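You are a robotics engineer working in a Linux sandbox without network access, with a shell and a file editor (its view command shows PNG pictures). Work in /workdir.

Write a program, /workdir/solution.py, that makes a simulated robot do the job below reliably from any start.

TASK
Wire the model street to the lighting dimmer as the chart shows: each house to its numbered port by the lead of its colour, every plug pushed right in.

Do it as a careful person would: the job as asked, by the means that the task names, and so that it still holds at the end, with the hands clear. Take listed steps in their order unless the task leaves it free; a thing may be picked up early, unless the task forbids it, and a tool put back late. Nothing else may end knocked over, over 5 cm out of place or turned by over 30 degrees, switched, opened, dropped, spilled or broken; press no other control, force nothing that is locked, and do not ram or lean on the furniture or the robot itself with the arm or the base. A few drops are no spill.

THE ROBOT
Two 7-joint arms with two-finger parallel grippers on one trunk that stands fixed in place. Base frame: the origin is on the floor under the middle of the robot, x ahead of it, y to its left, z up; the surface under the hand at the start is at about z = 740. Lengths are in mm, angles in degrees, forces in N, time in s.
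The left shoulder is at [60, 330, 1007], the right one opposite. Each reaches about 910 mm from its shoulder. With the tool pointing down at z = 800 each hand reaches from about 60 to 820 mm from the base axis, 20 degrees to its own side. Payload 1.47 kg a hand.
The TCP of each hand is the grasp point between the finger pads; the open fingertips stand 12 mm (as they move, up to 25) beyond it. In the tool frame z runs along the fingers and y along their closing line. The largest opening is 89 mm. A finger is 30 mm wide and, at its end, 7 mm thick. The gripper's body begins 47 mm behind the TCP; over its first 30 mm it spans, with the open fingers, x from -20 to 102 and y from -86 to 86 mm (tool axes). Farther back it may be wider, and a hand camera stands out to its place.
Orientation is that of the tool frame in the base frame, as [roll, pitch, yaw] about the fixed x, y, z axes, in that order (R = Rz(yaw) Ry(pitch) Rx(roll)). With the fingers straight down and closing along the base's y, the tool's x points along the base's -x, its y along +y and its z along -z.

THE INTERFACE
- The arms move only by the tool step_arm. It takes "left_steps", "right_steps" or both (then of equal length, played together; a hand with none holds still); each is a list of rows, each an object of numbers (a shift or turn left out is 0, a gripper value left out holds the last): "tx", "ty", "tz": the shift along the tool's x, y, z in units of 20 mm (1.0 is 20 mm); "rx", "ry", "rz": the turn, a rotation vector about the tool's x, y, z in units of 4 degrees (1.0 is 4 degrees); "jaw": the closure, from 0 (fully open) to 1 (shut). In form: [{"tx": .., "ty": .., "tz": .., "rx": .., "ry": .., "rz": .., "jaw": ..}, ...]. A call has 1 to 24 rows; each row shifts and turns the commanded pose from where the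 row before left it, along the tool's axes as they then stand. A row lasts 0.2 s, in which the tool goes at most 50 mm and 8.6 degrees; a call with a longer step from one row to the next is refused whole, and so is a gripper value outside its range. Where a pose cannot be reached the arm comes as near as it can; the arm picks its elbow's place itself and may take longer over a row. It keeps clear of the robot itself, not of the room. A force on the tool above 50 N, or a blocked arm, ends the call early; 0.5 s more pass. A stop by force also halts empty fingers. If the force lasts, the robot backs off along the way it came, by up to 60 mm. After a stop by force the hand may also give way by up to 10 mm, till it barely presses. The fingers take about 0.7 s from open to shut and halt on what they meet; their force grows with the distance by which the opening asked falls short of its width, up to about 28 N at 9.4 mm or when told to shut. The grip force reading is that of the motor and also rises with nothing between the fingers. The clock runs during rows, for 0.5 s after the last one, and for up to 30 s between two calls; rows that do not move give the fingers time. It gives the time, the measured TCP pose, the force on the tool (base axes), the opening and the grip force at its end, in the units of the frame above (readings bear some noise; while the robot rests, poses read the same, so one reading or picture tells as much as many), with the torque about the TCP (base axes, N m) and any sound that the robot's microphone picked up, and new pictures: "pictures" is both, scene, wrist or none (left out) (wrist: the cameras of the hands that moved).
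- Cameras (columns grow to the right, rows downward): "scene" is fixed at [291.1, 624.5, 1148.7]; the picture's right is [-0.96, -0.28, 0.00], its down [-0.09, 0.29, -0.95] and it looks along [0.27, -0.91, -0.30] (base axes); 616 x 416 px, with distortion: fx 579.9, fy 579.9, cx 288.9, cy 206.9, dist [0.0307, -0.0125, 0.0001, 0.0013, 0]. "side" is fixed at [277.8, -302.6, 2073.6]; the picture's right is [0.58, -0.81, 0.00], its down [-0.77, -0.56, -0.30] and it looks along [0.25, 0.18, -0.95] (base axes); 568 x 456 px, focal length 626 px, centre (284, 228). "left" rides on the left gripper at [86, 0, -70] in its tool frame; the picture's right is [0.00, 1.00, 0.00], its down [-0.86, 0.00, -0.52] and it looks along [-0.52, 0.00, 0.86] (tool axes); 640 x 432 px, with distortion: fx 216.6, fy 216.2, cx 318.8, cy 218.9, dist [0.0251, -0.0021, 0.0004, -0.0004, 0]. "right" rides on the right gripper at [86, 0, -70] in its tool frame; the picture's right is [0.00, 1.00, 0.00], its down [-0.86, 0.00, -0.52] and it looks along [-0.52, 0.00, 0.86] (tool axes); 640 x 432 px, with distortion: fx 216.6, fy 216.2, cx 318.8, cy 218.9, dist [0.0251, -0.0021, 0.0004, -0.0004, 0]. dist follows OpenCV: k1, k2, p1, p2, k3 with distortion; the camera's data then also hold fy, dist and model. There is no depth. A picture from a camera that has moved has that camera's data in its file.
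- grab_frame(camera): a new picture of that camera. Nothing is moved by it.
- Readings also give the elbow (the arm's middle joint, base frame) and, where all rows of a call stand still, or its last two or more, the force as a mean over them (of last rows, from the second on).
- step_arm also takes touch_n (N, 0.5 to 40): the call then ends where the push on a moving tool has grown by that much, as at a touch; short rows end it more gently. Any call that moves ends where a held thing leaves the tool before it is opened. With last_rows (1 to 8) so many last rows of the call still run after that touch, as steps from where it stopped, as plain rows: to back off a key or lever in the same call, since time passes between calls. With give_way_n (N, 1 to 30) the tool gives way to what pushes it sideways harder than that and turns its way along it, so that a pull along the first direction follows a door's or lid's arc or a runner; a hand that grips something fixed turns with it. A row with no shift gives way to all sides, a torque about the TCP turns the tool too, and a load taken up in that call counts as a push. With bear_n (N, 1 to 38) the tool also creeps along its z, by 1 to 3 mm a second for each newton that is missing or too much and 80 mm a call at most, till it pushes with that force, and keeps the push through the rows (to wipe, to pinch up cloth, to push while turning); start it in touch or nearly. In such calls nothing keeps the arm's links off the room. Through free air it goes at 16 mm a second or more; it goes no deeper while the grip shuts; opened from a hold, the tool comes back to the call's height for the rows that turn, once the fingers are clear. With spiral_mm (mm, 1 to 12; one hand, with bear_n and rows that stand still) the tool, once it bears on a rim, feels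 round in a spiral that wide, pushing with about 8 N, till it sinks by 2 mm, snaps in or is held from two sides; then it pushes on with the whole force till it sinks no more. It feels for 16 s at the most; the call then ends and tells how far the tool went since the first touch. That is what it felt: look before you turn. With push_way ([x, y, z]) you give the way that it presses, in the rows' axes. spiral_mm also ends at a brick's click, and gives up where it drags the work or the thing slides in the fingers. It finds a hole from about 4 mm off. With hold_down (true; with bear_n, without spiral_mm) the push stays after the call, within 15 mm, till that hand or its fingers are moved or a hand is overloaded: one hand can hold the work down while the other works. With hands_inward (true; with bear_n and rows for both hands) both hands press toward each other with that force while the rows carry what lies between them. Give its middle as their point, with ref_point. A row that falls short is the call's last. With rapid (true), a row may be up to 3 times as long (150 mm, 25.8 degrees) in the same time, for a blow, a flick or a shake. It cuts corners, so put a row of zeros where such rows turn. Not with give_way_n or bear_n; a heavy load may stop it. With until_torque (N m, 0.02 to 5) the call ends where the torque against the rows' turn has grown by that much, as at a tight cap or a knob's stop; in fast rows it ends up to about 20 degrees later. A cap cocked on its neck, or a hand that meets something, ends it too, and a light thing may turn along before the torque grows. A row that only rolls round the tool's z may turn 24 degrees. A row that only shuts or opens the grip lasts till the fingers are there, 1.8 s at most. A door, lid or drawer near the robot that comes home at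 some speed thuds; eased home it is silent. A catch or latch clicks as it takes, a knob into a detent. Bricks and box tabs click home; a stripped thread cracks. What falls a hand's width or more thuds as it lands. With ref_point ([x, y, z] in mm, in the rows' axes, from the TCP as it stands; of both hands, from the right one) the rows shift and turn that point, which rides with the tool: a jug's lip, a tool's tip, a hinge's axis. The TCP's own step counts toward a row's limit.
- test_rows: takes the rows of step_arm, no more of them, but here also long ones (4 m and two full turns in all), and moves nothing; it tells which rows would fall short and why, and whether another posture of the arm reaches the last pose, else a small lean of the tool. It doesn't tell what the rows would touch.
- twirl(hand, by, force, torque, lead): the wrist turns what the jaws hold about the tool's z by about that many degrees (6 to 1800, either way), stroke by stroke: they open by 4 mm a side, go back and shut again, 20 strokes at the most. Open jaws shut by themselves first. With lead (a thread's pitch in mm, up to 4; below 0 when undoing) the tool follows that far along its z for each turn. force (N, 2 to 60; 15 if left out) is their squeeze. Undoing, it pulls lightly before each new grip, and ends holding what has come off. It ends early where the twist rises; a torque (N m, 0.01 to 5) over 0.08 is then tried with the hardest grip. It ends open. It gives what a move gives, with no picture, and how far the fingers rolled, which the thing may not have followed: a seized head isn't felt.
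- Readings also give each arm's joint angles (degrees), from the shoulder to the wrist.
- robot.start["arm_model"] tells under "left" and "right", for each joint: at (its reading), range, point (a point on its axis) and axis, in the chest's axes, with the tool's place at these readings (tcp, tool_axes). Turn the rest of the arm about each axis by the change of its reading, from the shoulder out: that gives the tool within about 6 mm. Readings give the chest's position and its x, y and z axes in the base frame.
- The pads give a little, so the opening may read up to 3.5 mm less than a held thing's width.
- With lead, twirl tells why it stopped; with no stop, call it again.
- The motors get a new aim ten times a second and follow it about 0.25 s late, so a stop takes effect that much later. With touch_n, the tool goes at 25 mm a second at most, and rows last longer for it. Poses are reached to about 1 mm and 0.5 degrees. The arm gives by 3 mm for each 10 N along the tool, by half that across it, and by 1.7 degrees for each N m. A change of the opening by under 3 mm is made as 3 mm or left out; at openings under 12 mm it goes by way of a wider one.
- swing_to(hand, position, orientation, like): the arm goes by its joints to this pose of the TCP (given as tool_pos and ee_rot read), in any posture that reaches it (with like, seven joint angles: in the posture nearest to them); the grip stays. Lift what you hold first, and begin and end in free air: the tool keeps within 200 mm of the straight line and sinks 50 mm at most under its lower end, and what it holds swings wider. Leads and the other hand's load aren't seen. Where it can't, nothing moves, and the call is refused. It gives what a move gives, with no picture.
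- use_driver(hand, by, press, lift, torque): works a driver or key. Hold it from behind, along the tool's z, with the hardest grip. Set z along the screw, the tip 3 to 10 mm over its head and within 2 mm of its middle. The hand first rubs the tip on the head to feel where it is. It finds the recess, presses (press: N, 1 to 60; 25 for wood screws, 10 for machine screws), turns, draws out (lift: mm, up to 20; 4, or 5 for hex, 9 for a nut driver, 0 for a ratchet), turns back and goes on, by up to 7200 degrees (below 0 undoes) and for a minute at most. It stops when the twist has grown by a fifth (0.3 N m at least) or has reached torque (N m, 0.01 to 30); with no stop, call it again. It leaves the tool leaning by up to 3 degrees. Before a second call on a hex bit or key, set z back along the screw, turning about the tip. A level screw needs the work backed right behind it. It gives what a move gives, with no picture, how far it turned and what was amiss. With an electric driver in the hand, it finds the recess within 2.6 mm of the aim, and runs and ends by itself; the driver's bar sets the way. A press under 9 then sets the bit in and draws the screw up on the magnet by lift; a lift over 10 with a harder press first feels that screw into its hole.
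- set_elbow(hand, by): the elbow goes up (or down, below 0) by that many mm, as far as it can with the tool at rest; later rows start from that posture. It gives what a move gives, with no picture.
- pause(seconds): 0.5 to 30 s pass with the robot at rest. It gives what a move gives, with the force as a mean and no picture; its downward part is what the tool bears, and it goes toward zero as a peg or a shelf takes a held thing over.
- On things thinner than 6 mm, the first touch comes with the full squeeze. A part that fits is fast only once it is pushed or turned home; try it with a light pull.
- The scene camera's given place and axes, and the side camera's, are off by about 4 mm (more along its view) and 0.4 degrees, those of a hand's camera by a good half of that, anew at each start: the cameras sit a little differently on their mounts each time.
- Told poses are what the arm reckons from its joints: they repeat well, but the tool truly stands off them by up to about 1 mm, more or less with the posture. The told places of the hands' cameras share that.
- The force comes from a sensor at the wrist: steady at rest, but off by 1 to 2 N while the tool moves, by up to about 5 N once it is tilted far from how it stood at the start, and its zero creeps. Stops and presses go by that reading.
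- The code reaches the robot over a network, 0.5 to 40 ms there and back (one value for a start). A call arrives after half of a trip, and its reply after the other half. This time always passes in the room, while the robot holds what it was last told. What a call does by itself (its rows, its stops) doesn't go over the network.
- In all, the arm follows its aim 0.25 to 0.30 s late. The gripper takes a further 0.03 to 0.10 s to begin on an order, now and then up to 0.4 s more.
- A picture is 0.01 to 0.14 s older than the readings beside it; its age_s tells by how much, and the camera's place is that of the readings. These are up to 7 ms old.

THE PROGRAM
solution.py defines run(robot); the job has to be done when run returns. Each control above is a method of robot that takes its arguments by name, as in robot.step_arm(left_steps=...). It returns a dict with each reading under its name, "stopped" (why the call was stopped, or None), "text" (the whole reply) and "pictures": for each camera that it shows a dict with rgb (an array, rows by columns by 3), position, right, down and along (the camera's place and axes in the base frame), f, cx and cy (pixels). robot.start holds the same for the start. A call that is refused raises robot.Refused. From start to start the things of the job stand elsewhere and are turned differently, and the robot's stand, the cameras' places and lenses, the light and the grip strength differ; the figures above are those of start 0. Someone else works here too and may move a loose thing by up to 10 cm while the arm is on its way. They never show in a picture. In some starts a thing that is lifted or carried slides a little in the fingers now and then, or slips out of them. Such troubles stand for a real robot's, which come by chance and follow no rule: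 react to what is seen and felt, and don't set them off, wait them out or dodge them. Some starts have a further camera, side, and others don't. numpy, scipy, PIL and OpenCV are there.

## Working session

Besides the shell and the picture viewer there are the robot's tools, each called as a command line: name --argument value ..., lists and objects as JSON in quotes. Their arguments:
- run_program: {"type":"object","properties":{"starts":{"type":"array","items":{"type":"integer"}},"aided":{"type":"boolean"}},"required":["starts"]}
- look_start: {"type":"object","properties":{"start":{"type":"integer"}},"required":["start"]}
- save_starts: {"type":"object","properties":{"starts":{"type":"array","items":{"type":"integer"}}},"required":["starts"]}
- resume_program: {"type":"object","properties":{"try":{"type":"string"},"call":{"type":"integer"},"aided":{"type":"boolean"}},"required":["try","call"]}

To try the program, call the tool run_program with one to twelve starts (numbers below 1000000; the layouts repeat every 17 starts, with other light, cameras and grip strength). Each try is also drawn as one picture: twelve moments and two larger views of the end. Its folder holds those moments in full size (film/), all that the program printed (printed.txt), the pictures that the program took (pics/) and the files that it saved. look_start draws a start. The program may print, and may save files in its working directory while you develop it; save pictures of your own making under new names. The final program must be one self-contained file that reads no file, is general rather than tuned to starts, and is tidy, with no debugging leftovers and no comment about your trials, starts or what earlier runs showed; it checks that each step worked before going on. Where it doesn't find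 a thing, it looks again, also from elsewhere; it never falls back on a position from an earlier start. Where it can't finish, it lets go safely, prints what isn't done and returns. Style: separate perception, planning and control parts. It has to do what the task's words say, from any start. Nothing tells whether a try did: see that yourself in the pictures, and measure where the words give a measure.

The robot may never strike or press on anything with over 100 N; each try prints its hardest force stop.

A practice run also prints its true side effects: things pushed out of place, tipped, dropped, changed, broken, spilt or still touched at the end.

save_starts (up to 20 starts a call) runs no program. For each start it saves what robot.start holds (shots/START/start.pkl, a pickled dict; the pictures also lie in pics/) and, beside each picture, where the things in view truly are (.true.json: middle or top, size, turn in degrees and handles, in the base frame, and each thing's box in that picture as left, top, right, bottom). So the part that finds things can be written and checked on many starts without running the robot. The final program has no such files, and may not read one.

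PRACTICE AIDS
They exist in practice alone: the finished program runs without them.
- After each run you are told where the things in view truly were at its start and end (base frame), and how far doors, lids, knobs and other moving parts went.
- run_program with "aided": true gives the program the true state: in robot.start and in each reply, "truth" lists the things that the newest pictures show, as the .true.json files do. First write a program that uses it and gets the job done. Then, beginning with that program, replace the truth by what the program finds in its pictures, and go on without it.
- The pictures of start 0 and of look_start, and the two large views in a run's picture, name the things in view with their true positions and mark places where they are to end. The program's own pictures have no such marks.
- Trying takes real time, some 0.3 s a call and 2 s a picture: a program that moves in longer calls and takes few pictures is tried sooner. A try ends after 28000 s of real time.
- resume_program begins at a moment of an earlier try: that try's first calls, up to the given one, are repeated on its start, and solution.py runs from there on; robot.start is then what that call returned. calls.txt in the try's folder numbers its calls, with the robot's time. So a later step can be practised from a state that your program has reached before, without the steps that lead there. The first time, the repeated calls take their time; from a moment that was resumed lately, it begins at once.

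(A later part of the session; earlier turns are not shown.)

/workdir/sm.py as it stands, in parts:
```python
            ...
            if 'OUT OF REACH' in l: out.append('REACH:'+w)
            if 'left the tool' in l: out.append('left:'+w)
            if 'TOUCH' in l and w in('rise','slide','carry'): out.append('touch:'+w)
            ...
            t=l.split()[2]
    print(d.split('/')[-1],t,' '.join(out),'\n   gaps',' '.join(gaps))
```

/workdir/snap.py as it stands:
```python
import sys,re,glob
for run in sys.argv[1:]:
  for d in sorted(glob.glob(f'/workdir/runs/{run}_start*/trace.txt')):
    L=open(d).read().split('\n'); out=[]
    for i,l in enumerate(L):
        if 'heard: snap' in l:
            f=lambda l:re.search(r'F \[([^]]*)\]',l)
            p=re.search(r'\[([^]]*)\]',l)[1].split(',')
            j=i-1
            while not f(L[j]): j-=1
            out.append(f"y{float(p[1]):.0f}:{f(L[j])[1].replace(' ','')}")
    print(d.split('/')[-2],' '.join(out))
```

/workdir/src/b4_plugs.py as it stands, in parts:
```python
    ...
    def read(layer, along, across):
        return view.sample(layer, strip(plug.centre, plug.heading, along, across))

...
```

run_program --starts '[18,19,20,21,22,23,25,26,28,29,31,32]' --aided true

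```text
start 18: the program ran to its end; ended at 499 s after 246 calls; force stops 0; side effects: none; picture: runs/017_start18/film.png
truly, at the start (base frame, mm): red lead middle [409.0, 61.0, 742.0]; red jack plug middle [443.0, -64.0, 746.0], turned -175.0 degrees; red jack plug middle [398.0, -68.0, 746.0], turned -175.0 degrees; yellow lead middle [594.0, -299.0, 743.0]; yellow jack plug middle [564.0, -192.0, 746.0], turned 35.0 degrees; yellow jack plug middle [600.0, -167.0, 746.0], turned 34.0 degrees; green lead middle [569.0, 43.0, 742.0]; green jack plug middle [553.0, -89.0, 746.0], turned 151.0 degrees; green jack plug middle [514.0, -67.0, 746.0], turned 151.0 degrees; blue lead middle [476.0, -364.0, 742.0]; blue jack plug middle [424.0, -246.0, 746.0], turned 13.0 degrees; blue jack plug middle [468.0, -235.0, 746.0], turned 13.0 degrees; flat card box inner wall middle [523.0, 194.0, 741.0], turned to 0.0 degrees (shut 90.0, open 0.0); flat card box left front ear middle [417.0, 248.0, 741.0], turned to -0.0 degrees (shut 90.0, open 0.0); flat card box wall top middle [523.0, 221.0, 741.0], turned to -0.0 degrees (shut 90.0, open 0.0); flat card box front wall middle [523.0, 249.0, 741.0], turned to -0.0 degrees (shut 90.0, open 0.0)
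truly, at the end (base frame, mm): red lead middle [511.0, -88.0, 755.0]; red jack plug middle [607.0, 66.0, 774.0], turned -90.0 degrees; red jack plug middle [607.0, -246.0, 774.0], turned -90.0 degrees; yellow lead middle [588.0, -102.0, 761.0]; yellow jack plug middle [607.0, -196.0, 774.0], turned -90.0 degrees; yellow jack plug middle [607.0, 6.0, 774.0], turned -90.0 degrees; green lead middle [512.0, -193.0, 755.0]; green jack plug middle [607.0, -54.0, 774.0], turned -90.0 degrees; green jack plug middle [607.0, -346.0, 774.0], turned -90.0 degrees; blue lead middle [545.0, -225.0, 765.0]; blue jack plug middle [607.0, -114.0, 774.0], turned -90.0 degrees; blue jack plug middle [607.0, -296.0, 774.0], turned -90.0 degrees; wiring chart middle [860.0, -168.0, 873.0], turned -96.0 degrees; flat card box left side middle [417.0, 350.0, 741.0], turned to -0.0 degrees (shut 90.0, open 0.0); flat card box left front ear middle [417.0, 248.0, 741.0], turned to -0.0 degrees (shut 90.0, open 0.0); flat card box left back ear middle [417.0, 451.0, 741.0], turned to 0.0 degrees (shut 90.0, open 0.0)
truly, parts that move: flat card box inner wall turns from 90 (shut) to 0 (open) degrees: 0 at the start, 0 to 0 on the way, 0 at the end; flat card box left front ear turns from 90 (shut) to 0 (open) degrees: -0 at the start, -0 to -0 on the way, -0 at the end; flat card box wall top turns from 90 (shut) to 0 (open) degrees: -0 at the start, -0 to -0 on the way, -0 at the end; flat card box front wall turns from 90 (shut) to 0 (open) degrees: -0 at the start, -0 to -0 on the way, -0 at the end; flat card box left side turns from 90 (shut) to 0 (open) degrees: -0 at the start, -0 to -0 on the way, -0 at the end; flat card box left back ear turns from 90 (shut) to 0 (open) degrees: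 0 at the start, 0 to 0 on the way, 0 at the end; flat card box right front ear turns from 90 (shut) to 0 (open) degrees: -0 at the start, -0 to -0 on the way, -0 at the end

start 19: the program ran to its end; ended at 578 s after 261 calls; force stops 0; side effects: none; picture: runs/017_start19/film.png
truly, at the start (base frame, mm): red lead middle [509.0, 64.0, 742.0]; red jack plug middle [498.0, -65.0, 746.0], turned 165.0 degrees; red jack plug middle [454.0, -53.0, 746.0], turned 165.0 degrees; yellow lead middle [622.0, -395.0, 742.0]; yellow jack plug middle [560.0, -290.0, 746.0], turned 33.0 degrees; yellow jack plug middle [597.0, -266.0, 746.0], turned 33.0 degrees; green lead middle [638.0, 110.0, 743.0]; green jack plug middle [647.0, -22.0, 746.0], turned 157.0 degrees; green jack plug middle [605.0, -4.0, 746.0], turned 157.0 degrees; blue lead middle [468.0, -421.0, 742.0]; blue jack plug middle [435.0, -296.0, 746.0], turned -9.0 degrees; blue jack plug middle [480.0, -303.0, 746.0], turned -9.0 degrees; flat card box left front ear middle [467.0, 248.0, 741.0], turned to -0.0 degrees (shut 90.0, open 0.0); flat card box inner wall middle [573.0, 194.0, 741.0], turned to -0.0 degrees (shut 90.0, open 0.0); flat card box wall top middle [573.0, 221.0, 741.0], turned to -0.0 degrees (shut 90.0, open 0.0); flat card box front wall middle [573.0, 249.0, 741.0], turned to -0.0 degrees (shut 90.0, open 0.0)
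truly, at the end (base frame, mm): red lead middle [585.0, -89.0, 766.0]; red jack plug middle [657.0, -246.0, 774.0], turned -90.0 degrees; red jack plug middle [657.0, 66.0, 774.0], turned -90.0 degrees; yellow lead middle [563.0, -104.0, 756.0]; yellow jack plug middle [657.0, 6.0, 774.0], turned -90.0 degrees; yellow jack plug middle [657.0, -196.0, 774.0], turned -90.0 degrees; green lead middle [555.0, -198.0, 752.0]; green jack plug middle [657.0, -54.0, 774.0], turned -90.0 degrees; green jack plug middle [657.0, -346.0, 774.0], turned -90.0 degrees; blue lead middle [566.0, -219.0, 755.0]; blue jack plug middle [657.0, -114.0, 774.0], turned -90.0 degrees; blue jack plug middle [657.0, -296.0, 774.0], turned -90.0 degrees; wiring chart middle [957.0, -255.0, 873.0], turned -96.0 degrees; flat card box left side middle [467.0, 350.0, 741.0], turned to -0.0 degrees (shut 90.0, open 0.0); flat card box left front ear middle [467.0, 248.0, 741.0], turned to 0.0 degrees (shut 90.0, open 0.0); flat card box left back ear middle [467.0, 451.0, 741.0], turned to -0.0 degrees (shut 90.0, open 0.0)
truly, parts that move: flat card box left front ear turns from 90 (shut) to 0 (open) degrees: -0 at the start, -0 to -0 on the way, 0 at the end; flat card box inner wall turns from 90 (shut) to 0 (open) degrees: -0 at the start, -0 to -0 on the way, 0 at the end; flat card box wall top turns from 90 (shut) to 0 (open) degrees: -0 at the start, -0 to -0 on the way, 0 at the end; flat card box front wall turns from 90 (shut) to 0 (open) degrees: -0 at the start, -0 to -0 on the way, -0 at the end; flat card box left side turns from 90 (shut) to 0 (open) degrees: -0 at the start, -0 to -0 on the way, -0 at the end; flat card box left back ear turns from 90 (shut) to 0 (open) degrees: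 0 at the start, 0 to 0 on the way, -0 at the end; flat card box right front ear turns from 90 (shut) to 0 (open) degrees: -0 at the start, -0 to -0 on the way, 0 at the end

start 20: the program ran to its end; ended at 487 s after 226 calls; force stops 0; side effects: none; picture: runs/017_start20/film.png
truly, at the start (base frame, mm): red lead middle [518.0, 20.0, 743.0]; red jack plug middle [494.0, -110.0, 746.0], turned 168.0 degrees; red jack plug middle [457.0, -89.0, 746.0], turned 160.0 degrees; yellow lead middle [600.0, -419.0, 742.0]; yellow jack plug middle [602.0, -307.0, 746.0], turned 13.0 degrees; yellow jack plug middle [646.0, -297.0, 746.0], turned 13.0 degrees; green lead middle [559.0, -19.0, 742.0]; green jack plug middle [593.0, -142.0, 746.0], turned -179.0 degrees; green jack plug middle [548.0, -149.0, 746.0], turned -178.0 degrees; blue lead middle [482.0, -382.0, 742.0]; blue jack plug middle [433.0, -262.0, 746.0], turned 12.0 degrees; blue jack plug middle [478.0, -253.0, 746.0], turned 12.0 degrees; flat card box inner wall middle [573.0, 194.0, 741.0], turned to 0.0 degrees (shut 90.0, open 0.0); flat card box left front ear middle [467.0, 248.0, 741.0], turned to -0.0 degrees (shut 90.0, open 0.0); flat card box wall top middle [573.0, 221.0, 741.0], turned to -0.0 degrees (shut 90.0, open 0.0); flat card box front wall middle [573.0, 249.0, 741.0], turned to -0.0 degrees (shut 90.0, open 0.0)
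truly, at the end (base frame, mm): red lead middle [561.0, -89.0, 754.0]; red jack plug middle [657.0, 66.0, 774.0], turned -90.0 degrees; red jack plug middle [657.0, -246.0, 774.0], turned -91.0 degrees; yellow lead middle [609.0, -131.0, 756.0]; yellow jack plug middle [657.0, 6.0, 774.0], turned -90.0 degrees; yellow jack plug middle [657.0, -196.0, 774.0], turned -90.0 degrees; green lead middle [555.0, -198.0, 752.0]; green jack plug middle [657.0, -54.0, 774.0], turned -90.0 degrees; green jack plug middle [657.0, -346.0, 774.0], turned -90.0 degrees; blue lead middle [616.0, -216.0, 759.0]; blue jack plug middle [657.0, -296.0, 774.0], turned -91.0 degrees; blue jack plug middle [656.0, -114.0, 774.0], turned -90.0 degrees; wiring chart middle [919.0, -254.0, 873.0], turned -101.0 degrees; flat card box left side middle [467.0, 350.0, 741.0], turned to -0.0 degrees (shut 90.0, open 0.0); flat card box left front ear middle [467.0, 248.0, 741.0], turned to -0.0 degrees (shut 90.0, open 0.0); flat card box left back ear middle [467.0, 451.0, 741.0], turned to 0.0 degrees (shut 90.0, open 0.0)
truly, parts that move: flat card box inner wall turns from 90 (shut) to 0 (open) degrees: 0 at the start, 0 to 0 on the way, 0 at the end; flat card box left front ear turns from 90 (shut) to 0 (open) degrees: -0 at the start, -0 to -0 on the way, -0 at the end; flat card box wall top turns from 90 (shut) to 0 (open) degrees: -0 at the start, -0 to -0 on the way, -0 at the end; flat card box front wall turns from 90 (shut) to 0 (open) degrees: -0 at the start, -0 to -0 on the way, -0 at the end; flat card box left side turns from 90 (shut) to 0 (open) degrees: -0 at the start, -0 to -0 on the way, -0 at the end; flat card box left back ear turns from 90 (shut) to 0 (open) degrees: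 0 at the start, 0 to 0 on the way, 0 at the end; flat card box right front ear turns from 90 (shut) to 0 (open) degrees: -0 at the start, -0 to -0 on the way, -0 at the end

start 21: the program ran to its end; ended at 624 s after 309 calls; force stops 0; side effects: none; picture: runs/017_start21/film.png
truly, at the start (base frame, mm): red lead middle [462.0, 62.0, 742.0]; red jack plug middle [500.0, -61.0, 746.0], turned -173.0 degrees; red jack plug middle [455.0, -67.0, 746.0], turned -173.0 degrees; yellow lead middle [622.0, -421.0, 742.0]; yellow jack plug middle [544.0, -318.0, 746.0], turned 27.0 degrees; yellow jack plug middle [584.0, -298.0, 746.0], turned 27.0 degrees; green lead middle [535.0, -48.0, 742.0]; green jack plug middle [510.0, -158.0, 746.0], turned -178.0 degrees; green jack plug middle [465.0, -159.0, 746.0], turned -178.0 degrees; blue lead middle [477.0, -463.0, 742.0]; blue jack plug middle [440.0, -341.0, 746.0], turned 8.0 degrees; blue jack plug middle [485.0, -334.0, 746.0], turned 8.0 degrees; flat card box left front ear middle [467.0, 198.0, 741.0], turned to -0.0 degrees (shut 90.0, open 0.0); flat card box inner wall middle [573.0, 144.0, 741.0], turned to 0.0 degrees (shut 90.0, open 0.0); flat card box wall top middle [573.0, 171.0, 741.0], turned to -0.0 degrees (shut 90.0, open 0.0); flat card box front wall middle [573.0, 199.0, 741.0], turned to -0.0 degrees (shut 90.0, open 0.0)
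truly, at the end (base frame, mm): red lead middle [560.0, -141.0, 762.0]; red jack plug middle [657.0, 16.0, 774.0], turned -90.0 degrees; red jack plug middle [657.0, -296.0, 774.0], turned -90.0 degrees; yellow lead middle [569.0, -152.0, 755.0]; yellow jack plug middle [657.0, -44.0, 774.0], turned -90.0 degrees; yellow jack plug middle [657.0, -246.0, 774.0], turned -90.0 degrees; green lead middle [559.0, -40.0, 746.0]; green jack plug middle [510.0, -158.0, 746.0], turned -178.0 degrees; green jack plug middle [657.0, -104.0, 774.0], turned -90.0 degrees; blue lead middle [563.0, -255.0, 754.0]; blue jack plug middle [657.0, -164.0, 774.0], turned -90.0 degrees; blue jack plug middle [657.0, -346.0, 774.0], turned -90.0 degrees; wiring chart middle [937.0, -136.0, 873.0], turned -95.0 degrees; flat card box left side middle [467.0, 300.0, 741.0], turned to -0.0 degrees (shut 90.0, open 0.0); flat card box left back ear middle [467.0, 401.0, 741.0], turned to -0.0 degrees (shut 90.0, open 0.0); flat card box left front ear middle [467.0, 198.0, 741.0], turned to 0.0 degrees (shut 90.0, open 0.0)
truly, parts that move: flat card box left front ear turns from 90 (shut) to 0 (open) degrees: -0 at the start, -0 to -0 on the way, 0 at the end; flat card box inner wall turns from 90 (shut) to 0 (open) degrees: 0 at the start, 0 to 0 on the way, 0 at the end; flat card box wall top turns from 90 (shut) to 0 (open) degrees: -0 at the start, -0 to -0 on the way, 0 at the end; flat card box front wall turns from 90 (shut) to 0 (open) degrees: -0 at the start, -0 to -0 on the way, -0 at the end; flat card box left side turns from 90 (shut) to 0 (open) degrees: -0 at the start, -0 to -0 on the way, -0 at the end; flat card box left back ear turns from 90 (shut) to 0 (open) degrees: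 0 at the start, 0 to 0 on the way, -0 at the end; flat card box left lid wing turns from 90 (shut) to 0 (open) degrees: 0 at the start, 0 to 0 on the way, 0 at the end; flat card box right front ear turns from 90 (shut) to 0 (open) degrees: -0 at the start, -0 to -0 on the way, -0 at the end
Not done: the green lead's plug in its port.

start 22: the program ran to its end; ended at 521 s after 250 calls; force stops 0; side effects: none; picture: runs/017_start22/film.png
truly, at the start (base frame, mm): red lead middle [454.0, 34.0, 742.0]; red jack plug middle [500.0, -87.0, 746.0], turned -169.0 degrees; red jack plug middle [455.0, -95.0, 746.0], turned -169.0 degrees; yellow lead middle [517.0, -396.0, 742.0]; yellow jack plug middle [482.0, -271.0, 746.0], turned 6.0 degrees; yellow jack plug middle [527.0, -267.0, 746.0], turned 6.0 degrees; green lead middle [620.0, -7.0, 742.0]; green jack plug middle [628.0, -139.0, 746.0], turned 161.0 degrees; green jack plug middle [585.0, -125.0, 746.0], turned 161.0 degrees; blue lead middle [528.0, -304.0, 743.0]; blue jack plug middle [479.0, -184.0, 746.0], turned 10.0 degrees; blue jack plug middle [525.0, -175.0, 746.0], turned 11.0 degrees; flat card box inner wall middle [573.0, 194.0, 741.0], turned to 0.0 degrees (shut 90.0, open 0.0); flat card box wall top middle [573.0, 221.0, 741.0], turned to -0.0 degrees (shut 90.0, open 0.0); flat card box left front ear middle [467.0, 248.0, 741.0], turned to -0.0 degrees (shut 90.0, open 0.0); flat card box front wall middle [573.0, 249.0, 741.0], turned to -0.0 degrees (shut 90.0, open 0.0)
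truly, at the end (base frame, mm): red lead middle [562.0, -88.0, 754.0]; red jack plug middle [657.0, 66.0, 774.0], turned -90.0 degrees; red jack plug middle [657.0, -246.0, 774.0], turned -90.0 degrees; yellow lead middle [577.0, -136.0, 759.0]; yellow jack plug middle [657.0, -196.0, 774.0], turned -90.0 degrees; yellow jack plug middle [657.0, 6.0, 774.0], turned 90.0 degrees; green lead middle [559.0, -194.0, 753.0]; green jack plug middle [657.0, -54.0, 774.0], turned -90.0 degrees; green jack plug middle [657.0, -346.0, 774.0], turned -90.0 degrees; blue lead middle [582.0, -192.0, 754.0]; blue jack plug middle [657.0, -114.0, 774.0], turned -90.0 degrees; blue jack plug middle [657.0, -296.0, 774.0], turned -90.0 degrees; wiring chart middle [877.0, -127.0, 873.0], turned -90.0 degrees; flat card box left side middle [467.0, 350.0, 741.0], turned to -0.0 degrees (shut 90.0, open 0.0); flat card box left front ear middle [467.0, 248.0, 741.0], turned to -0.0 degrees (shut 90.0, open 0.0); flat card box left back ear middle [467.0, 451.0, 741.0], turned to 0.0 degrees (shut 90.0, open 0.0)
truly, parts that move: flat card box inner wall turns from 90 (shut) to 0 (open) degrees: 0 at the start, 0 to 0 on the way, 0 at the end; flat card box wall top turns from 90 (shut) to 0 (open) degrees: -0 at the start, -0 to -0 on the way, -0 at the end; flat card box left front ear turns from 90 (shut) to 0 (open) degrees: -0 at the start, -0 to -0 on the way, -0 at the end; flat card box front wall turns from 90 (shut) to 0 (open) degrees: -0 at the start, -0 to -0 on the way, -0 at the end; flat card box left side turns from 90 (shut) to 0 (open) degrees: -0 at the start, -0 to -0 on the way, -0 at the end; flat card box left back ear turns from 90 (shut) to 0 (open) degrees: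 0 at the start, 0 to 0 on the way, 0 at the end; flat card box right front ear turns from 90 (shut) to 0 (open) degrees: -0 at the start, -0 to -0 on the way, -0 at the end

start 23: the program ran to its end; ended at 562 s after 261 calls; force stops 0; side effects: none; picture: runs/017_start23/film.png
truly, at the start (base frame, mm): red lead middle [363.0, 21.0, 740.0]; red jack plug middle [440.0, -82.0, 746.0], turned -153.0 degrees; red jack plug middle [399.0, -103.0, 746.0], turned -153.0 degrees; yellow lead middle [583.0, -408.0, 742.0]; yellow jack plug middle [526.0, -292.0, 746.0], turned 16.0 degrees; yellow jack plug middle [569.0, -280.0, 746.0], turned 16.0 degrees; green lead middle [589.0, 46.0, 742.0]; green jack plug middle [602.0, -86.0, 746.0], turned 157.0 degrees; green jack plug middle [561.0, -69.0, 746.0], turned 157.0 degrees; blue lead middle [418.0, -337.0, 742.0]; blue jack plug middle [383.0, -213.0, 746.0], turned 5.0 degrees; blue jack plug middle [429.0, -209.0, 746.0], turned 5.0 degrees; flat card box inner wall middle [523.0, 194.0, 741.0], turned to 0.0 degrees (shut 90.0, open 0.0); flat card box wall top middle [523.0, 221.0, 741.0], turned to -0.0 degrees (shut 90.0, open 0.0); flat card box left front ear middle [417.0, 248.0, 741.0], turned to -0.0 degrees (shut 90.0, open 0.0); flat card box front wall middle [523.0, 249.0, 741.0], turned to -0.0 degrees (shut 90.0, open 0.0)
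truly, at the end (base frame, mm): red lead middle [514.0, -86.0, 753.0]; red jack plug middle [607.0, 66.0, 774.0], turned -90.0 degrees; red jack plug middle [607.0, -246.0, 774.0], turned -90.0 degrees; yellow lead middle [551.0, -142.0, 752.0]; yellow jack plug middle [607.0, 6.0, 774.0], turned -91.0 degrees; yellow jack plug middle [607.0, -196.0, 774.0], turned -90.0 degrees; green lead middle [566.0, -191.0, 756.0]; green jack plug middle [607.0, -346.0, 774.0], turned -90.0 degrees; green jack plug middle [607.0, -54.0, 774.0], turned -90.0 degrees; blue lead middle [543.0, -230.0, 765.0]; blue jack plug middle [607.0, -296.0, 774.0], turned -90.0 degrees; blue jack plug middle [607.0, -114.0, 774.0], turned -90.0 degrees; wiring chart middle [859.0, -150.0, 873.0], turned -96.0 degrees; flat card box left side middle [417.0, 350.0, 741.0], turned to -0.0 degrees (shut 90.0, open 0.0); flat card box left front ear middle [417.0, 248.0, 741.0], turned to -0.0 degrees (shut 90.0, open 0.0); flat card box left back ear middle [417.0, 451.0, 741.0], turned to 0.0 degrees (shut 90.0, open 0.0)
truly, parts that move: flat card box inner wall turns from 90 (shut) to 0 (open) degrees: 0 at the start, 0 to 0 on the way, 0 at the end; flat card box wall top turns from 90 (shut) to 0 (open) degrees: -0 at the start, -0 to -0 on the way, -0 at the end; flat card box left front ear turns from 90 (shut) to 0 (open) degrees: -0 at the start, -0 to -0 on the way, -0 at the end; flat card box front wall turns from 90 (shut) to 0 (open) degrees: -0 at the start, -0 to -0 on the way, -0 at the end; flat card box left side turns from 90 (shut) to 0 (open) degrees: -0 at the start, -0 to -0 on the way, -0 at the end; flat card box left back ear turns from 90 (shut) to 0 (open) degrees: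 0 at the start, 0 to 0 on the way, 0 at the end; flat card box right front ear turns from 90 (shut) to 0 (open) degrees: -0 at the start, -0 to -0 on the way, -0 at the end
Trying again: the yellow plug is no longer where it was.
Trying again: the yellow plug is no longer where it was.

start 25: the program ran to its end; ended at 461 s after 199 calls; force stops 0; side effects: none; picture: runs/017_start25/film.png
truly, at the start (base frame, mm): red lead middle [490.0, 20.0, 742.0]; red jack plug middle [497.0, -108.0, 746.0], turned 173.0 degrees; red jack plug middle [452.0, -103.0, 746.0], turned 173.0 degrees; yellow lead middle [567.0, -427.0, 742.0]; yellow jack plug middle [554.0, -303.0, 746.0], turned -15.0 degrees; yellow jack plug middle [597.0, -315.0, 746.0], turned -15.0 degrees; green lead middle [571.0, 85.0, 742.0]; green jack plug middle [606.0, -33.0, 746.0], turned -166.0 degrees; green jack plug middle [562.0, -44.0, 746.0], turned -166.0 degrees; blue lead middle [450.0, -341.0, 742.0]; blue jack plug middle [440.0, -212.0, 746.0], turned -6.0 degrees; blue jack plug middle [485.0, -217.0, 746.0], turned -6.0 degrees; flat card box inner wall middle [573.0, 194.0, 741.0], turned to 0.0 degrees (shut 90.0, open 0.0); flat card box left front ear middle [467.0, 248.0, 741.0], turned to -0.0 degrees (shut 90.0, open 0.0); flat card box wall top middle [573.0, 221.0, 741.0], turned to 0.0 degrees (shut 90.0, open 0.0); flat card box front wall middle [573.0, 249.0, 741.0], turned to -0.0 degrees (shut 90.0, open 0.0)
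truly, at the end (base frame, mm): red lead middle [564.0, -93.0, 754.0]; red jack plug middle [656.0, 66.0, 774.0], turned -90.0 degrees; red jack plug middle [657.0, -246.0, 774.0], turned -90.0 degrees; yellow lead middle [567.0, -120.0, 751.0]; yellow jack plug middle [657.0, 6.0, 774.0], turned -90.0 degrees; yellow jack plug middle [657.0, -196.0, 774.0], turned -90.0 degrees; green lead middle [555.0, -195.0, 753.0]; green jack plug middle [657.0, -54.0, 774.0], turned -90.0 degrees; green jack plug middle [657.0, -346.0, 774.0], turned -90.0 degrees; blue lead middle [562.0, -193.0, 767.0]; blue jack plug middle [657.0, -296.0, 774.0], turned -90.0 degrees; blue jack plug middle [657.0, -114.0, 773.0], turned -90.0 degrees; wiring chart middle [877.0, -181.0, 873.0], turned -98.0 degrees; flat card box left side middle [467.0, 350.0, 742.0], turned to -0.0 degrees (shut 90.0, open 0.0); flat card box left front ear middle [467.0, 248.0, 741.0], turned to -0.0 degrees (shut 90.0, open 0.0); flat card box left back ear middle [467.0, 451.0, 742.0], turned to 0.0 degrees (shut 90.0, open 0.0)
truly, parts that move: flat card box inner wall turns from 90 (shut) to 0 (open) degrees: 0 at the start, 0 to 0 on the way, 0 at the end; flat card box left front ear turns from 90 (shut) to 0 (open) degrees: -0 at the start, -0 to -0 on the way, -0 at the end; flat card box wall top turns from 90 (shut) to 0 (open) degrees: 0 at the start, 0 to 0 on the way, 0 at the end; flat card box front wall turns from 90 (shut) to 0 (open) degrees: -0 at the start, -0 to -0 on the way, -0 at the end; flat card box left side turns from 90 (shut) to 0 (open) degrees: -0 at the start, -0 to -0 on the way, -0 at the end; flat card box left back ear turns from 90 (shut) to 0 (open) degrees: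 0 at the start, 0 to 0 on the way, 0 at the end; flat card box right front ear turns from 90 (shut) to 0 (open) degrees: -0 at the start, -0 to -0 on the way, -0 at the end

start 26: the program ran to its end; ended at 587 s after 256 calls; force stops 0; side effects: none; picture: runs/017_start26/film.png
truly, at the start (base frame, mm): red lead middle [548.0, 8.0, 743.0]; red jack plug middle [499.0, -112.0, 746.0], turned 146.0 degrees; red jack plug middle [459.0, -86.0, 746.0], turned 149.0 degrees; yellow lead middle [556.0, -400.0, 743.0]; yellow jack plug middle [554.0, -272.0, 746.0], turned -4.0 degrees; yellow jack plug middle [599.0, -277.0, 746.0], turned -10.0 degrees; green lead middle [571.0, -43.0, 743.0]; green jack plug middle [627.0, -165.0, 746.0], turned -167.0 degrees; green jack plug middle [579.0, -168.0, 746.0], turned -162.0 degrees; blue lead middle [501.0, -339.0, 742.0]; blue jack plug middle [464.0, -215.0, 746.0], turned 7.0 degrees; blue jack plug middle [509.0, -210.0, 746.0], turned 5.0 degrees; flat card box inner wall middle [573.0, 194.0, 741.0], turned to 0.0 degrees (shut 90.0, open 0.0); flat card box left front ear middle [467.0, 248.0, 741.0], turned to -0.0 degrees (shut 90.0, open 0.0); flat card box wall top middle [573.0, 221.0, 741.0], turned to -0.0 degrees (shut 90.0, open 0.0); flat card box front wall middle [573.0, 249.0, 741.0], turned to -0.0 degrees (shut 90.0, open 0.0)
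truly, at the end (base frame, mm): red lead middle [611.0, -67.0, 753.0]; red jack plug middle [657.0, -246.0, 774.0], turned -90.0 degrees; red jack plug middle [657.0, 66.0, 774.0], turned -90.0 degrees; yellow lead middle [569.0, -106.0, 757.0]; yellow jack plug middle [657.0, 6.0, 774.0], turned -90.0 degrees; yellow jack plug middle [657.0, -196.0, 774.0], turned -90.0 degrees; green lead middle [555.0, -199.0, 755.0]; green jack plug middle [656.0, -54.0, 774.0], turned -90.0 degrees; green jack plug middle [657.0, -346.0, 774.0], turned -90.0 degrees; blue lead middle [554.0, -197.0, 765.0]; blue jack plug middle [657.0, -296.0, 774.0], turned -90.0 degrees; blue jack plug middle [657.0, -114.0, 774.0], turned -90.0 degrees; wiring chart middle [921.0, -228.0, 873.0], turned -99.0 degrees; flat card box left side middle [467.0, 350.0, 741.0], turned to -0.0 degrees (shut 90.0, open 0.0); flat card box left front ear middle [467.0, 248.0, 741.0], turned to -0.0 degrees (shut 90.0, open 0.0); flat card box left back ear middle [467.0, 451.0, 741.0], turned to 0.0 degrees (shut 90.0, open 0.0)
truly, parts that move: flat card box inner wall turns from 90 (shut) to 0 (open) degrees: 0 at the start, 0 to 0 on the way, 0 at the end; flat card box left front ear turns from 90 (shut) to 0 (open) degrees: -0 at the start, -0 to -0 on the way, -0 at the end; flat card box wall top turns from 90 (shut) to 0 (open) degrees: -0 at the start, -0 to -0 on the way, -0 at the end; flat card box front wall turns from 90 (shut) to 0 (open) degrees: -0 at the start, -0 to -0 on the way, -0 at the end; flat card box left side turns from 90 (shut) to 0 (open) degrees: -0 at the start, -0 to -0 on the way, -0 at the end; flat card box left back ear turns from 90 (shut) to 0 (open) degrees: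 0 at the start, 0 to 0 on the way, 0 at the end; flat card box right front ear turns from 90 (shut) to 0 (open) degrees: -0 at the start, -0 to -0 on the way, -0 at the end

start 28: the program ran to its end; ended at 809 s after 500 calls; force stops 0; side effects: none; picture: runs/017_start28/film.png
truly, at the start (base frame, mm): red lead middle [340.0, 62.0, 742.0]; red jack plug middle [366.0, -65.0, 746.0], turned -178.0 degrees; red jack plug middle [321.0, -66.0, 746.0], turned -178.0 degrees; yellow lead middle [492.0, -350.0, 742.0]; yellow jack plug middle [494.0, -221.0, 746.0], turned -11.0 degrees; yellow jack plug middle [538.0, -229.0, 746.0], turned -11.0 degrees; green lead middle [464.0, 0.0, 742.0]; green jack plug middle [465.0, -129.0, 746.0], turned 170.0 degrees; green jack plug middle [420.0, -122.0, 746.0], turned 170.0 degrees; blue lead middle [351.0, -298.0, 742.0]; blue jack plug middle [338.0, -170.0, 746.0], turned -5.0 degrees; blue jack plug middle [383.0, -174.0, 746.0], turned -5.0 degrees; flat card box inner wall middle [473.0, 194.0, 741.0], turned to 0.0 degrees (shut 90.0, open 0.0); flat card box wall top middle [473.0, 221.0, 741.0], turned to -0.0 degrees (shut 90.0, open 0.0); flat card box front wall middle [473.0, 249.0, 741.0], turned to -0.0 degrees (shut 90.0, open 0.0)
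truly, at the end (base frame, mm): red lead middle [461.0, -91.0, 755.0]; red jack plug middle [557.0, 66.0, 774.0], turned -90.0 degrees; red jack plug middle [557.0, -246.0, 774.0], turned -90.0 degrees; yellow lead middle [524.0, -76.0, 750.0]; yellow jack plug middle [557.0, -196.0, 774.0], turned -90.0 degrees; yellow jack plug middle [557.0, 6.0, 774.0], turned -90.0 degrees; green lead middle [488.0, -200.0, 757.0]; green jack plug middle [557.0, -346.0, 774.0], turned -90.0 degrees; green jack plug middle [557.0, -54.0, 774.0], turned -90.0 degrees; blue lead middle [493.0, -241.0, 765.0]; blue jack plug middle [557.0, -296.0, 774.0], turned -90.0 degrees; blue jack plug middle [557.0, -114.0, 774.0], turned -90.0 degrees; flat card box left side middle [367.0, 350.0, 741.0], turned to -0.0 degrees (shut 90.0, open 0.0); flat card box left front ear middle [367.0, 248.0, 741.0], turned to -0.0 degrees (shut 90.0, open 0.0); wiring chart middle [831.0, -126.0, 873.0], turned -89.0 degrees; flat card box left back ear middle [367.0, 451.0, 741.0], turned to 0.0 degrees (shut 90.0, open 0.0)
truly, parts that move: flat card box inner wall turns from 90 (shut) to 0 (open) degrees: 0 at the start, 0 to 0 on the way, 0 at the end; flat card box wall top turns from 90 (shut) to 0 (open) degrees: -0 at the start, -0 to -0 on the way, -0 at the end; flat card box front wall turns from 90 (shut) to 0 (open) degrees: -0 at the start, -0 to -0 on the way, -0 at the end; flat card box left side turns from 90 (shut) to 0 (open) degrees: -0 at the start, -0 to -0 on the way, -0 at the end; flat card box left front ear turns from 90 (shut) to 0 (open) degrees: -0 at the start, -0 to -0 on the way, -0 at the end; flat card box left back ear turns from 90 (shut) to 0 (open) degrees: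 0 at the start, 0 to 0 on the way, 0 at the end; flat card box right front ear turns from 90 (shut) to 0 (open) degrees: -0 at the start, -0 to -0 on the way, -0 at the end
Not done: the red lead's plug in its port.
Not done: the yellow lead's plug in its house.
Not done: the green lead's plug in its house.
Not done: the green lead's plug in its port.
Not done: the blue lead's plug in its house.
Not done: the blue lead's plug in its port.

start 29: the program ran to its end; ended at 562 s after 257 calls; force stops 0; side effects: none; picture: runs/017_start29/film.png
truly, at the start (base frame, mm): red lead middle [499.0, 41.0, 742.0]; red jack plug middle [518.0, -87.0, 746.0], turned 178.0 degrees; red jack plug middle [472.0, -85.0, 746.0], turned 178.0 degrees; yellow lead middle [598.0, -396.0, 743.0]; yellow jack plug middle [578.0, -268.0, 746.0], turned -1.0 degrees; yellow jack plug middle [624.0, -269.0, 746.0], turned -2.0 degrees; green lead middle [590.0, -41.0, 742.0]; green jack plug middle [609.0, -169.0, 746.0], turned 178.0 degrees; green jack plug middle [563.0, -168.0, 746.0], turned 178.0 degrees; blue lead middle [534.0, -286.0, 742.0]; blue jack plug middle [467.0, -175.0, 746.0], turned 21.0 degrees; blue jack plug middle [509.0, -159.0, 746.0], turned 21.0 degrees; flat card box left front ear middle [467.0, 248.0, 741.0], turned to -0.0 degrees (shut 90.0, open 0.0); flat card box inner wall middle [573.0, 194.0, 741.0], turned to 0.0 degrees (shut 90.0, open 0.0); flat card box wall top middle [573.0, 221.0, 741.0], turned to -0.0 degrees (shut 90.0, open 0.0)
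truly, at the end (base frame, mm): red lead middle [561.0, -90.0, 754.0]; red jack plug middle [657.0, 66.0, 774.0], turned -90.0 degrees; red jack plug middle [657.0, -246.0, 774.0], turned -90.0 degrees; yellow lead middle [624.0, -73.0, 753.0]; yellow jack plug middle [657.0, -196.0, 774.0], turned -91.0 degrees; yellow jack plug middle [657.0, 6.0, 774.0], turned -90.0 degrees; green lead middle [555.0, -203.0, 753.0]; green jack plug middle [657.0, -54.0, 774.0], turned -90.0 degrees; green jack plug middle [657.0, -346.0, 774.0], turned -90.0 degrees; blue lead middle [624.0, -234.0, 766.0]; blue jack plug middle [657.0, -114.0, 774.0], turned -90.0 degrees; blue jack plug middle [657.0, -296.0, 774.0], turned -90.0 degrees; wiring chart middle [875.0, -89.0, 873.0], turned -85.0 degrees; flat card box left side middle [467.0, 350.0, 741.0], turned to -0.0 degrees (shut 90.0, open 0.0); flat card box left front ear middle [467.0, 248.0, 741.0], turned to -0.0 degrees (shut 90.0, open 0.0); flat card box left back ear middle [467.0, 451.0, 741.0], turned to 0.0 degrees (shut 90.0, open 0.0)
truly, parts that move: flat card box left front ear turns from 90 (shut) to 0 (open) degrees: -0 at the start, -0 to -0 on the way, -0 at the end; flat card box inner wall turns from 90 (shut) to 0 (open) degrees: 0 at the start, 0 to 0 on the way, 0 at the end; flat card box wall top turns from 90 (shut) to 0 (open) degrees: -0 at the start, -0 to -0 on the way, -0 at the end; flat card box left side turns from 90 (shut) to 0 (open) degrees: -0 at the start, -0 to -0 on the way, -0 at the end; flat card box left back ear turns from 90 (shut) to 0 (open) degrees: 0 at the start, 0 to 0 on the way, 0 at the end; flat card box front wall turns from 90 (shut) to 0 (open) degrees: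 -0 at the start, -0 to -0 on the way, -0 at the end; flat card box right front ear turns from 90 (shut) to 0 (open) degrees: -0 at the start, -0 to -0 on the way, -0 at the end

start 31: the program ran to its end; ended at 618 s after 257 calls; force stops 0; side effects: none; picture: runs/017_start31/film.png
truly, at the start (base frame, mm): red lead middle [475.0, 100.0, 742.0]; red jack plug middle [490.0, -22.0, 746.0], turned 179.0 degrees; red jack plug middle [444.0, -21.0, 746.0], turned 179.0 degrees; yellow lead middle [562.0, -409.0, 742.0]; yellow jack plug middle [597.0, -285.0, 746.0], turned -26.0 degrees; yellow jack plug middle [638.0, -305.0, 746.0], turned -26.0 degrees; green lead middle [623.0, 77.0, 742.0]; green jack plug middle [640.0, -51.0, 746.0], turned 178.0 degrees; green jack plug middle [595.0, -49.0, 746.0], turned 177.0 degrees; blue lead middle [533.0, -274.0, 742.0]; blue jack plug middle [486.0, -165.0, 746.0], turned 31.0 degrees; blue jack plug middle [525.0, -142.0, 746.0], turned 31.0 degrees; flat card box left front ear middle [467.0, 248.0, 741.0], turned to -0.0 degrees (shut 90.0, open 0.0); flat card box inner wall middle [573.0, 194.0, 741.0], turned to -0.0 degrees (shut 90.0, open 0.0); flat card box wall top middle [573.0, 221.0, 741.0], turned to -0.0 degrees (shut 90.0, open 0.0); flat card box front wall middle [573.0, 249.0, 741.0], turned to 0.0 degrees (shut 90.0, open 0.0)
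truly, at the end (base frame, mm): red lead middle [585.0, -74.0, 752.0]; red jack plug middle [657.0, -246.0, 774.0], turned -90.0 degrees; red jack plug middle [657.0, 66.0, 774.0], turned -90.0 degrees; yellow lead middle [613.0, -110.0, 762.0]; yellow jack plug middle [657.0, 6.0, 774.0], turned -90.0 degrees; yellow jack plug middle [657.0, -196.0, 774.0], turned -90.0 degrees; green lead middle [556.0, -200.0, 752.0]; green jack plug middle [657.0, -54.0, 774.0], turned -90.0 degrees; green jack plug middle [657.0, -346.0, 774.0], turned -90.0 degrees; blue lead middle [582.0, -197.0, 754.0]; blue jack plug middle [657.0, -296.0, 774.0], turned -90.0 degrees; blue jack plug middle [657.0, -114.0, 774.0], turned -90.0 degrees; wiring chart middle [908.0, -198.0, 873.0], turned -92.0 degrees; flat card box left side middle [467.0, 350.0, 741.0], turned to -0.0 degrees (shut 90.0, open 0.0); flat card box left front ear middle [467.0, 248.0, 741.0], turned to 0.0 degrees (shut 90.0, open 0.0); flat card box left back ear middle [467.0, 451.0, 741.0], turned to -0.0 degrees (shut 90.0, open 0.0)
truly, parts that move: flat card box left front ear turns from 90 (shut) to 0 (open) degrees: -0 at the start, -0 to -0 on the way, 0 at the end; flat card box inner wall turns from 90 (shut) to 0 (open) degrees: -0 at the start, -0 to -0 on the way, 0 at the end; flat card box wall top turns from 90 (shut) to 0 (open) degrees: -0 at the start, -0 to -0 on the way, 0 at the end; flat card box front wall turns from 90 (shut) to 0 (open) degrees: 0 at the start, 0 to 0 on the way, -0 at the end; flat card box left side turns from 90 (shut) to 0 (open) degrees: -0 at the start, -0 to -0 on the way, -0 at the end; flat card box left back ear turns from 90 (shut) to 0 (open) degrees: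 0 at the start, 0 to 0 on the way, -0 at the end; flat card box right front ear turns from 90 (shut) to 0 (open) degrees: -0 at the start, -0 to -0 on the way, 0 at the end

start 32: the program ran to its end; ended at 501 s after 243 calls; force stops 0; side effects: none; picture: runs/017_start32/film.png
truly, at the start (base frame, mm): red lead middle [517.0, -95.0, 742.0]; red jack plug middle [482.0, -219.0, 746.0], turned 154.0 degrees; red jack plug middle [441.0, -200.0, 746.0], turned 154.0 degrees; yellow lead middle [575.0, -487.0, 742.0]; yellow jack plug middle [529.0, -366.0, 746.0], turned 11.0 degrees; yellow jack plug middle [573.0, -357.0, 746.0], turned 11.0 degrees; green lead middle [623.0, -67.0, 742.0]; green jack plug middle [638.0, -195.0, 746.0], turned 176.0 degrees; green jack plug middle [592.0, -192.0, 746.0], turned 176.0 degrees; blue lead middle [467.0, -501.0, 742.0]; blue jack plug middle [439.0, -375.0, 746.0], turned 2.0 degrees; blue jack plug middle [485.0, -373.0, 746.0], turned 2.0 degrees; flat card box left front ear middle [467.0, 148.0, 741.0], turned to -0.0 degrees (shut 90.0, open 0.0); flat card box inner wall middle [573.0, 94.0, 741.0], turned to 0.0 degrees (shut 90.0, open 0.0); flat card box wall top middle [573.0, 121.0, 741.0], turned to -0.0 degrees (shut 90.0, open 0.0); flat card box front wall middle [573.0, 149.0, 741.0], turned to -0.0 degrees (shut 90.0, open 0.0)
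truly, at the end (base frame, mm): red lead middle [572.0, -190.0, 770.0]; red jack plug middle [657.0, -346.0, 774.0], turned -90.0 degrees; red jack plug middle [657.0, -34.0, 774.0], turned -90.0 degrees; yellow lead middle [567.0, -209.0, 752.0]; yellow jack plug middle [657.0, -94.0, 774.0], turned -90.0 degrees; yellow jack plug middle [657.0, -296.0, 774.0], turned -90.0 degrees; green lead middle [555.0, -299.0, 754.0]; green jack plug middle [657.0, -154.0, 774.0], turned -90.0 degrees; green jack plug middle [657.0, -446.0, 774.0], turned -90.0 degrees; blue lead middle [537.0, -308.0, 754.0]; blue jack plug middle [657.0, -214.0, 774.0], turned -90.0 degrees; blue jack plug middle [657.0, -396.0, 774.0], turned -90.0 degrees; wiring chart middle [960.0, -340.0, 873.0], turned -87.0 degrees; flat card box left back ear middle [467.0, 351.0, 741.0], turned to 0.0 degrees (shut 90.0, open 0.0); flat card box left side middle [467.0, 250.0, 741.0], turned to -0.0 degrees (shut 90.0, open 0.0); flat card box left lid wing middle [477.0, 451.0, 741.0], turned to 0.0 degrees (shut 90.0, open 0.0)
truly, parts that move: flat card box left front ear turns from 90 (shut) to 0 (open) degrees: -0 at the start, -0 to -0 on the way, -0 at the end; flat card box inner wall turns from 90 (shut) to 0 (open) degrees: 0 at the start, 0 to 0 on the way, 0 at the end; flat card box wall top turns from 90 (shut) to 0 (open) degrees: -0 at the start, -0 to -0 on the way, -0 at the end; flat card box front wall turns from 90 (shut) to 0 (open) degrees: -0 at the start, -0 to -0 on the way, -0 at the end; flat card box left back ear turns from 90 (shut) to 0 (open) degrees: 0 at the start, 0 to 0 on the way, 0 at the end; flat card box left side turns from 90 (shut) to 0 (open) degrees: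 -0 at the start, -0 to -0 on the way, -0 at the end; flat card box left lid wing turns from 90 (shut) to 0 (open) degrees: 0 at the start, 0 to 0 on the way, 0 at the end; flat card box right front ear turns from 90 (shut) to 0 (open) degrees: -0 at the start, -0 to -0 on the way, -0 at the end
```

```bash
cd /workdir && python3 - <<'E'
s=open('sm.py').read()
s=s.replace("            if 'left the tool' in l","            if 'leant' in l or 'blocked' in l: out.append('LEAN:'+w)\n            if 'left the tool' in l")
s=s.replace("'\\n   gaps',' '.join(gaps))","'\\n   gaps',' '.join(gaps[-8:]),f'({len(gaps)//8})')")
open('sm.py','w').write(s)
E
python3 sm.py 017 | cut -c1-700; python3 snap.py 017
```

```text
017_start18 498.5 | y:L12 l-25 [-36,30] | y t238 >3 | y:L12 short [0,-18] | y spiral >-196 | g:L7 [12,-6] | g >-56 | g spiral >-346 | r >63 | r >-246 | b t257 >-115 | b e-17 >-296 
   gaps -2.0 -1.7(q0.73) -0.0 -0.4 -0.1 -0.6 0.4 0.4 (1)
017_start19 577.7 | g:L12 l20 [-42,-42] | g spiral >-55 | g:L12 e-20 [-24,-12] | y spiral >-197 | g:L12 [-12,-6] | y t308 spiral >5 | g:L12hi [12,-36] | g >-347 | b >-297 | b t282 spiral >-115 | r spiral >65 | r >-247 
   gaps 0.0 0.8 1.1 0.4 -0.0 -0.3(q0.78) 0.5 0.4 (1)
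017_start20 487.1 | y:L26 [-42,48] | y >-198 | y t304 >3 | g:L4 e-22 [-12,18] | g >-57 | g >-347 | b t260 spiral >-116 | b t180 >-297 | r >62 | r >-248 
   gaps -0.5 0.3 1.4 2.6 0.3 0.2 -0.5 0.3 (1)
017_start21 623.8 | y spiral >-247 | y t288 >-45 | b >-347 | b t265 spiral >-165 | g spiral >-105 | r e-12 >15 | r >-297 !Not done: the green lead's plug in its port. 
   gaps -0.3 0.1 1.2 0.4 -0.3 -1.5 -3.5(q0.04) 0.4 (9)
017_start22 520.6 | g l15 spiral >-54 | g spiral >-346 | r >66 | r >-246 | b >-296 | y t264 >-196 | b:L12hi e-12 [24 | b t264 >-114 | y:L7 [-114,-42] | y t195 >6 
   gaps -0.3 0.0 0.8 0.6 1.1 0.3 1.6 1.3 (1)
017_start23 562.2 | y l-15 >-196 | g:L26 [-42,-42] | g >-345 | g t326 >-54 !the yellow plug is no longer where it was. !the yellow plug is no longer where it was. | r >67 | r >-246 | b t264 >-114 | b t242 >-296 | y:L12 [-18 | y t327 >6 
   gaps 0.1 0.1 1.6 1.0 -0.3 -0.4 0.4 0.0 (1)
017_start25 460.5 | g spiral >-55 | y >-197 | g >-347 | y e-23 t323 >5 | r >-247 | r e-13 spiral >65 | b >-297 | b t259 spiral >-115 
   gaps 1.7 0.8 1.6 1.6 -0.6 -2.3(q0.78) -0.0 -0.1 (1)
017_start26 587.2 | g l15 spiral >-54 | g >-345 | y >-196 | b e-11 >-295 | r >65 | r:L12 [-6,24] | r spiral >-246 [-6,18] | y t287 >5 | b:L4 [-48 | b:L4 e-48 [-24,-12] | b t244 >-114 
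   gaps -0.5 -0.2 1.6 -0.3 -0.0 -0.5(q0.77) -0.1 -0.1 (1)
017_start28 808.8 | y l-20 t282 spiral >8 | y t219 spiral >-195 | g >-52 | g:L7 e-40 [-6,12] | g spiral >-345 | b t275 >-113 | b spiral >-295 | r spiral >69 | r >-245 LEAN:step NOSNAP SH:False LEAN:step NOSNAP SH:False LEAN:step NOSNAP SH:False LEAN:step NOSNAP SH:False LEAN:step NOSNAP SH:False LEAN:step NOSNAP SH:False >-245 SH:True LEAN:step NOSNAP SH:False !Not done: the red lead's plug in its port. !Not done: the yellow lead's plug in its house. !Not done: the green lead's plug in its house. !Not done: the green lead's plug in its port. !Not done: the blue lead's plug in its house. !Not done: the blue lead's plug in its port. 
   gaps 2.5 3.5(q0.73) 4.0 4.2 2.5 1.9 3.7 3.5 (9)
017_start29 561.7 | y l-15 t274 spiral >7 | g spiral >-54 | g >-345 | y:L12 [18,18] | y t206 >-195 | r >67 | r >-245 | b:L4 [-48,-36] [24,-12] | b >-295 | b t239 >-114 
   gaps -0.3 0.1(q0.67) 1.2 0.7 -0.3 -1.0(q0.79) 0.1 0.2 (1)
017_start31 618.5 | g l20 spiral >-54 | y l-20 >-196 | y t360 >6 | g:L7 [-18 | g >-346 | r >-246 | r >66 | b:L4 [-60,-66] [-24,6] | b >-296 | b:L12 [-18 | b:L12 [0,48] | b t223 >-114 
   gaps -0.8 -0.1 0.5 0.1 0.2 -0.4 0.9 0.7 (1)
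017_start32 500.8 | g l20 spiral >-154 | g >-446 [24,12] | y >-296 | y t273 >-95 | b spiral >-396 | b >-214 | r >-35 | r:L4 e-20 [-48,18] | r:L7 e-41 short [-6,18] | r >-346 
   gaps -1.2 -0.7 0.2 -0.2 0.4 -0.6(q0.79) 0.8 0.8 (1)
017_start18 y5:-9,0,-1 y-197:-19,0,0 y-55:-14,-1,-2 y-340:-15,0,-3 y65:-20,-1,-2 y-243:-14,0,-2 y-115:-9,-1,-4 y-293:-17,0,-1
017_start19 y-54:-15,0,-1 y-196:-24,0,2 y6:-22,-2,0 y-339:-21,0,1 y-300:-11,-1,1 y-114:-21,-2,0 y63:-15,-2,-1 y-243:-10,-1,0
017_start20 y-200:-12,0,-1 y5:-14,-2,0 y-55:-13,-2,1 y-341:-16,1,0 y-115:-1,0,1 y-294:-11,-1,-2 y62:-10,-1,0 y-244:-12,-1,1
017_start21 y-246:-14,0,-1 y-44:-16,1,-3 y-349:-8,0,-1 y-164:-24,-2,0 y-104:-17,-2,0 y16:-8,0,0 y-293:-14,-1,1
017_start22 y-54:-11,-2,0 y-339:-21,1,1 y63:-19,-3,0 y-242:-21,-1,2 y-296:-14,0,-2 y-192:-15,-2,2 y-110:-14,-1,0 y6:-14,-1,-2
017_start23 y-195:-8,0,0 y-338:-12,1,0 y-53:-12,-2,-1 y67:-13,-3,2 y-242:-18,0,1 y-113:-11,-1,0 y-292:-17,1,-1 y7:-13,0,-2
017_start25 y-54:-19,-2,2 y-196:-11,0,-1 y-339:-16,0,0 y6:-13,-1,0 y-243:-22,-2,1 y62:0,0,0 y-300:-11,0,0 y-114:-21,-2,0
017_start26 y-54:1,0,0 y-339:-15,1,-1 y-196:-10,0,-1 y-299:-12,0,0 y63:-18,-5,1 y-243:-14,1,-4 y6:-10,-1,-1 y-114:-16,-1,-1
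017_start28 y6:-17,-2,0 y-195:-22,0,1 y-53:-8,-1,-1 y-339:-16,1,-1 y-110:-18,1,-1 y-293:-16,0,-2 y67:-21,-1,-2 y-242:-12,0,1
017_start29 y7:-21,-1,-1 y-53:-12,-1,-2 y-338:-10,0,1 y-195:-15,-2,2 y63:-19,-2,0 y-242:-20,-1,1 y-295:-22,0,-2 y-113:-13,-1,-2
017_start31 y-54:-12,-1,-1 y-196:-10,0,0 y6:-10,-1,-1 y-339:-13,1,-1 y-243:-12,0,0 y63:-16,-3,2 y-296:-12,0,0 y-114:-12,-2,3
017_start32 y-150:-26,-1,0 y-440:-14,1,0 y-296:-9,-1,-2 y-94:-8,-1,-1 y-396:-19,1,0 y-217:-18,-1,-3 y-34:-15,-1,-1 y-342:-15,0,0
```

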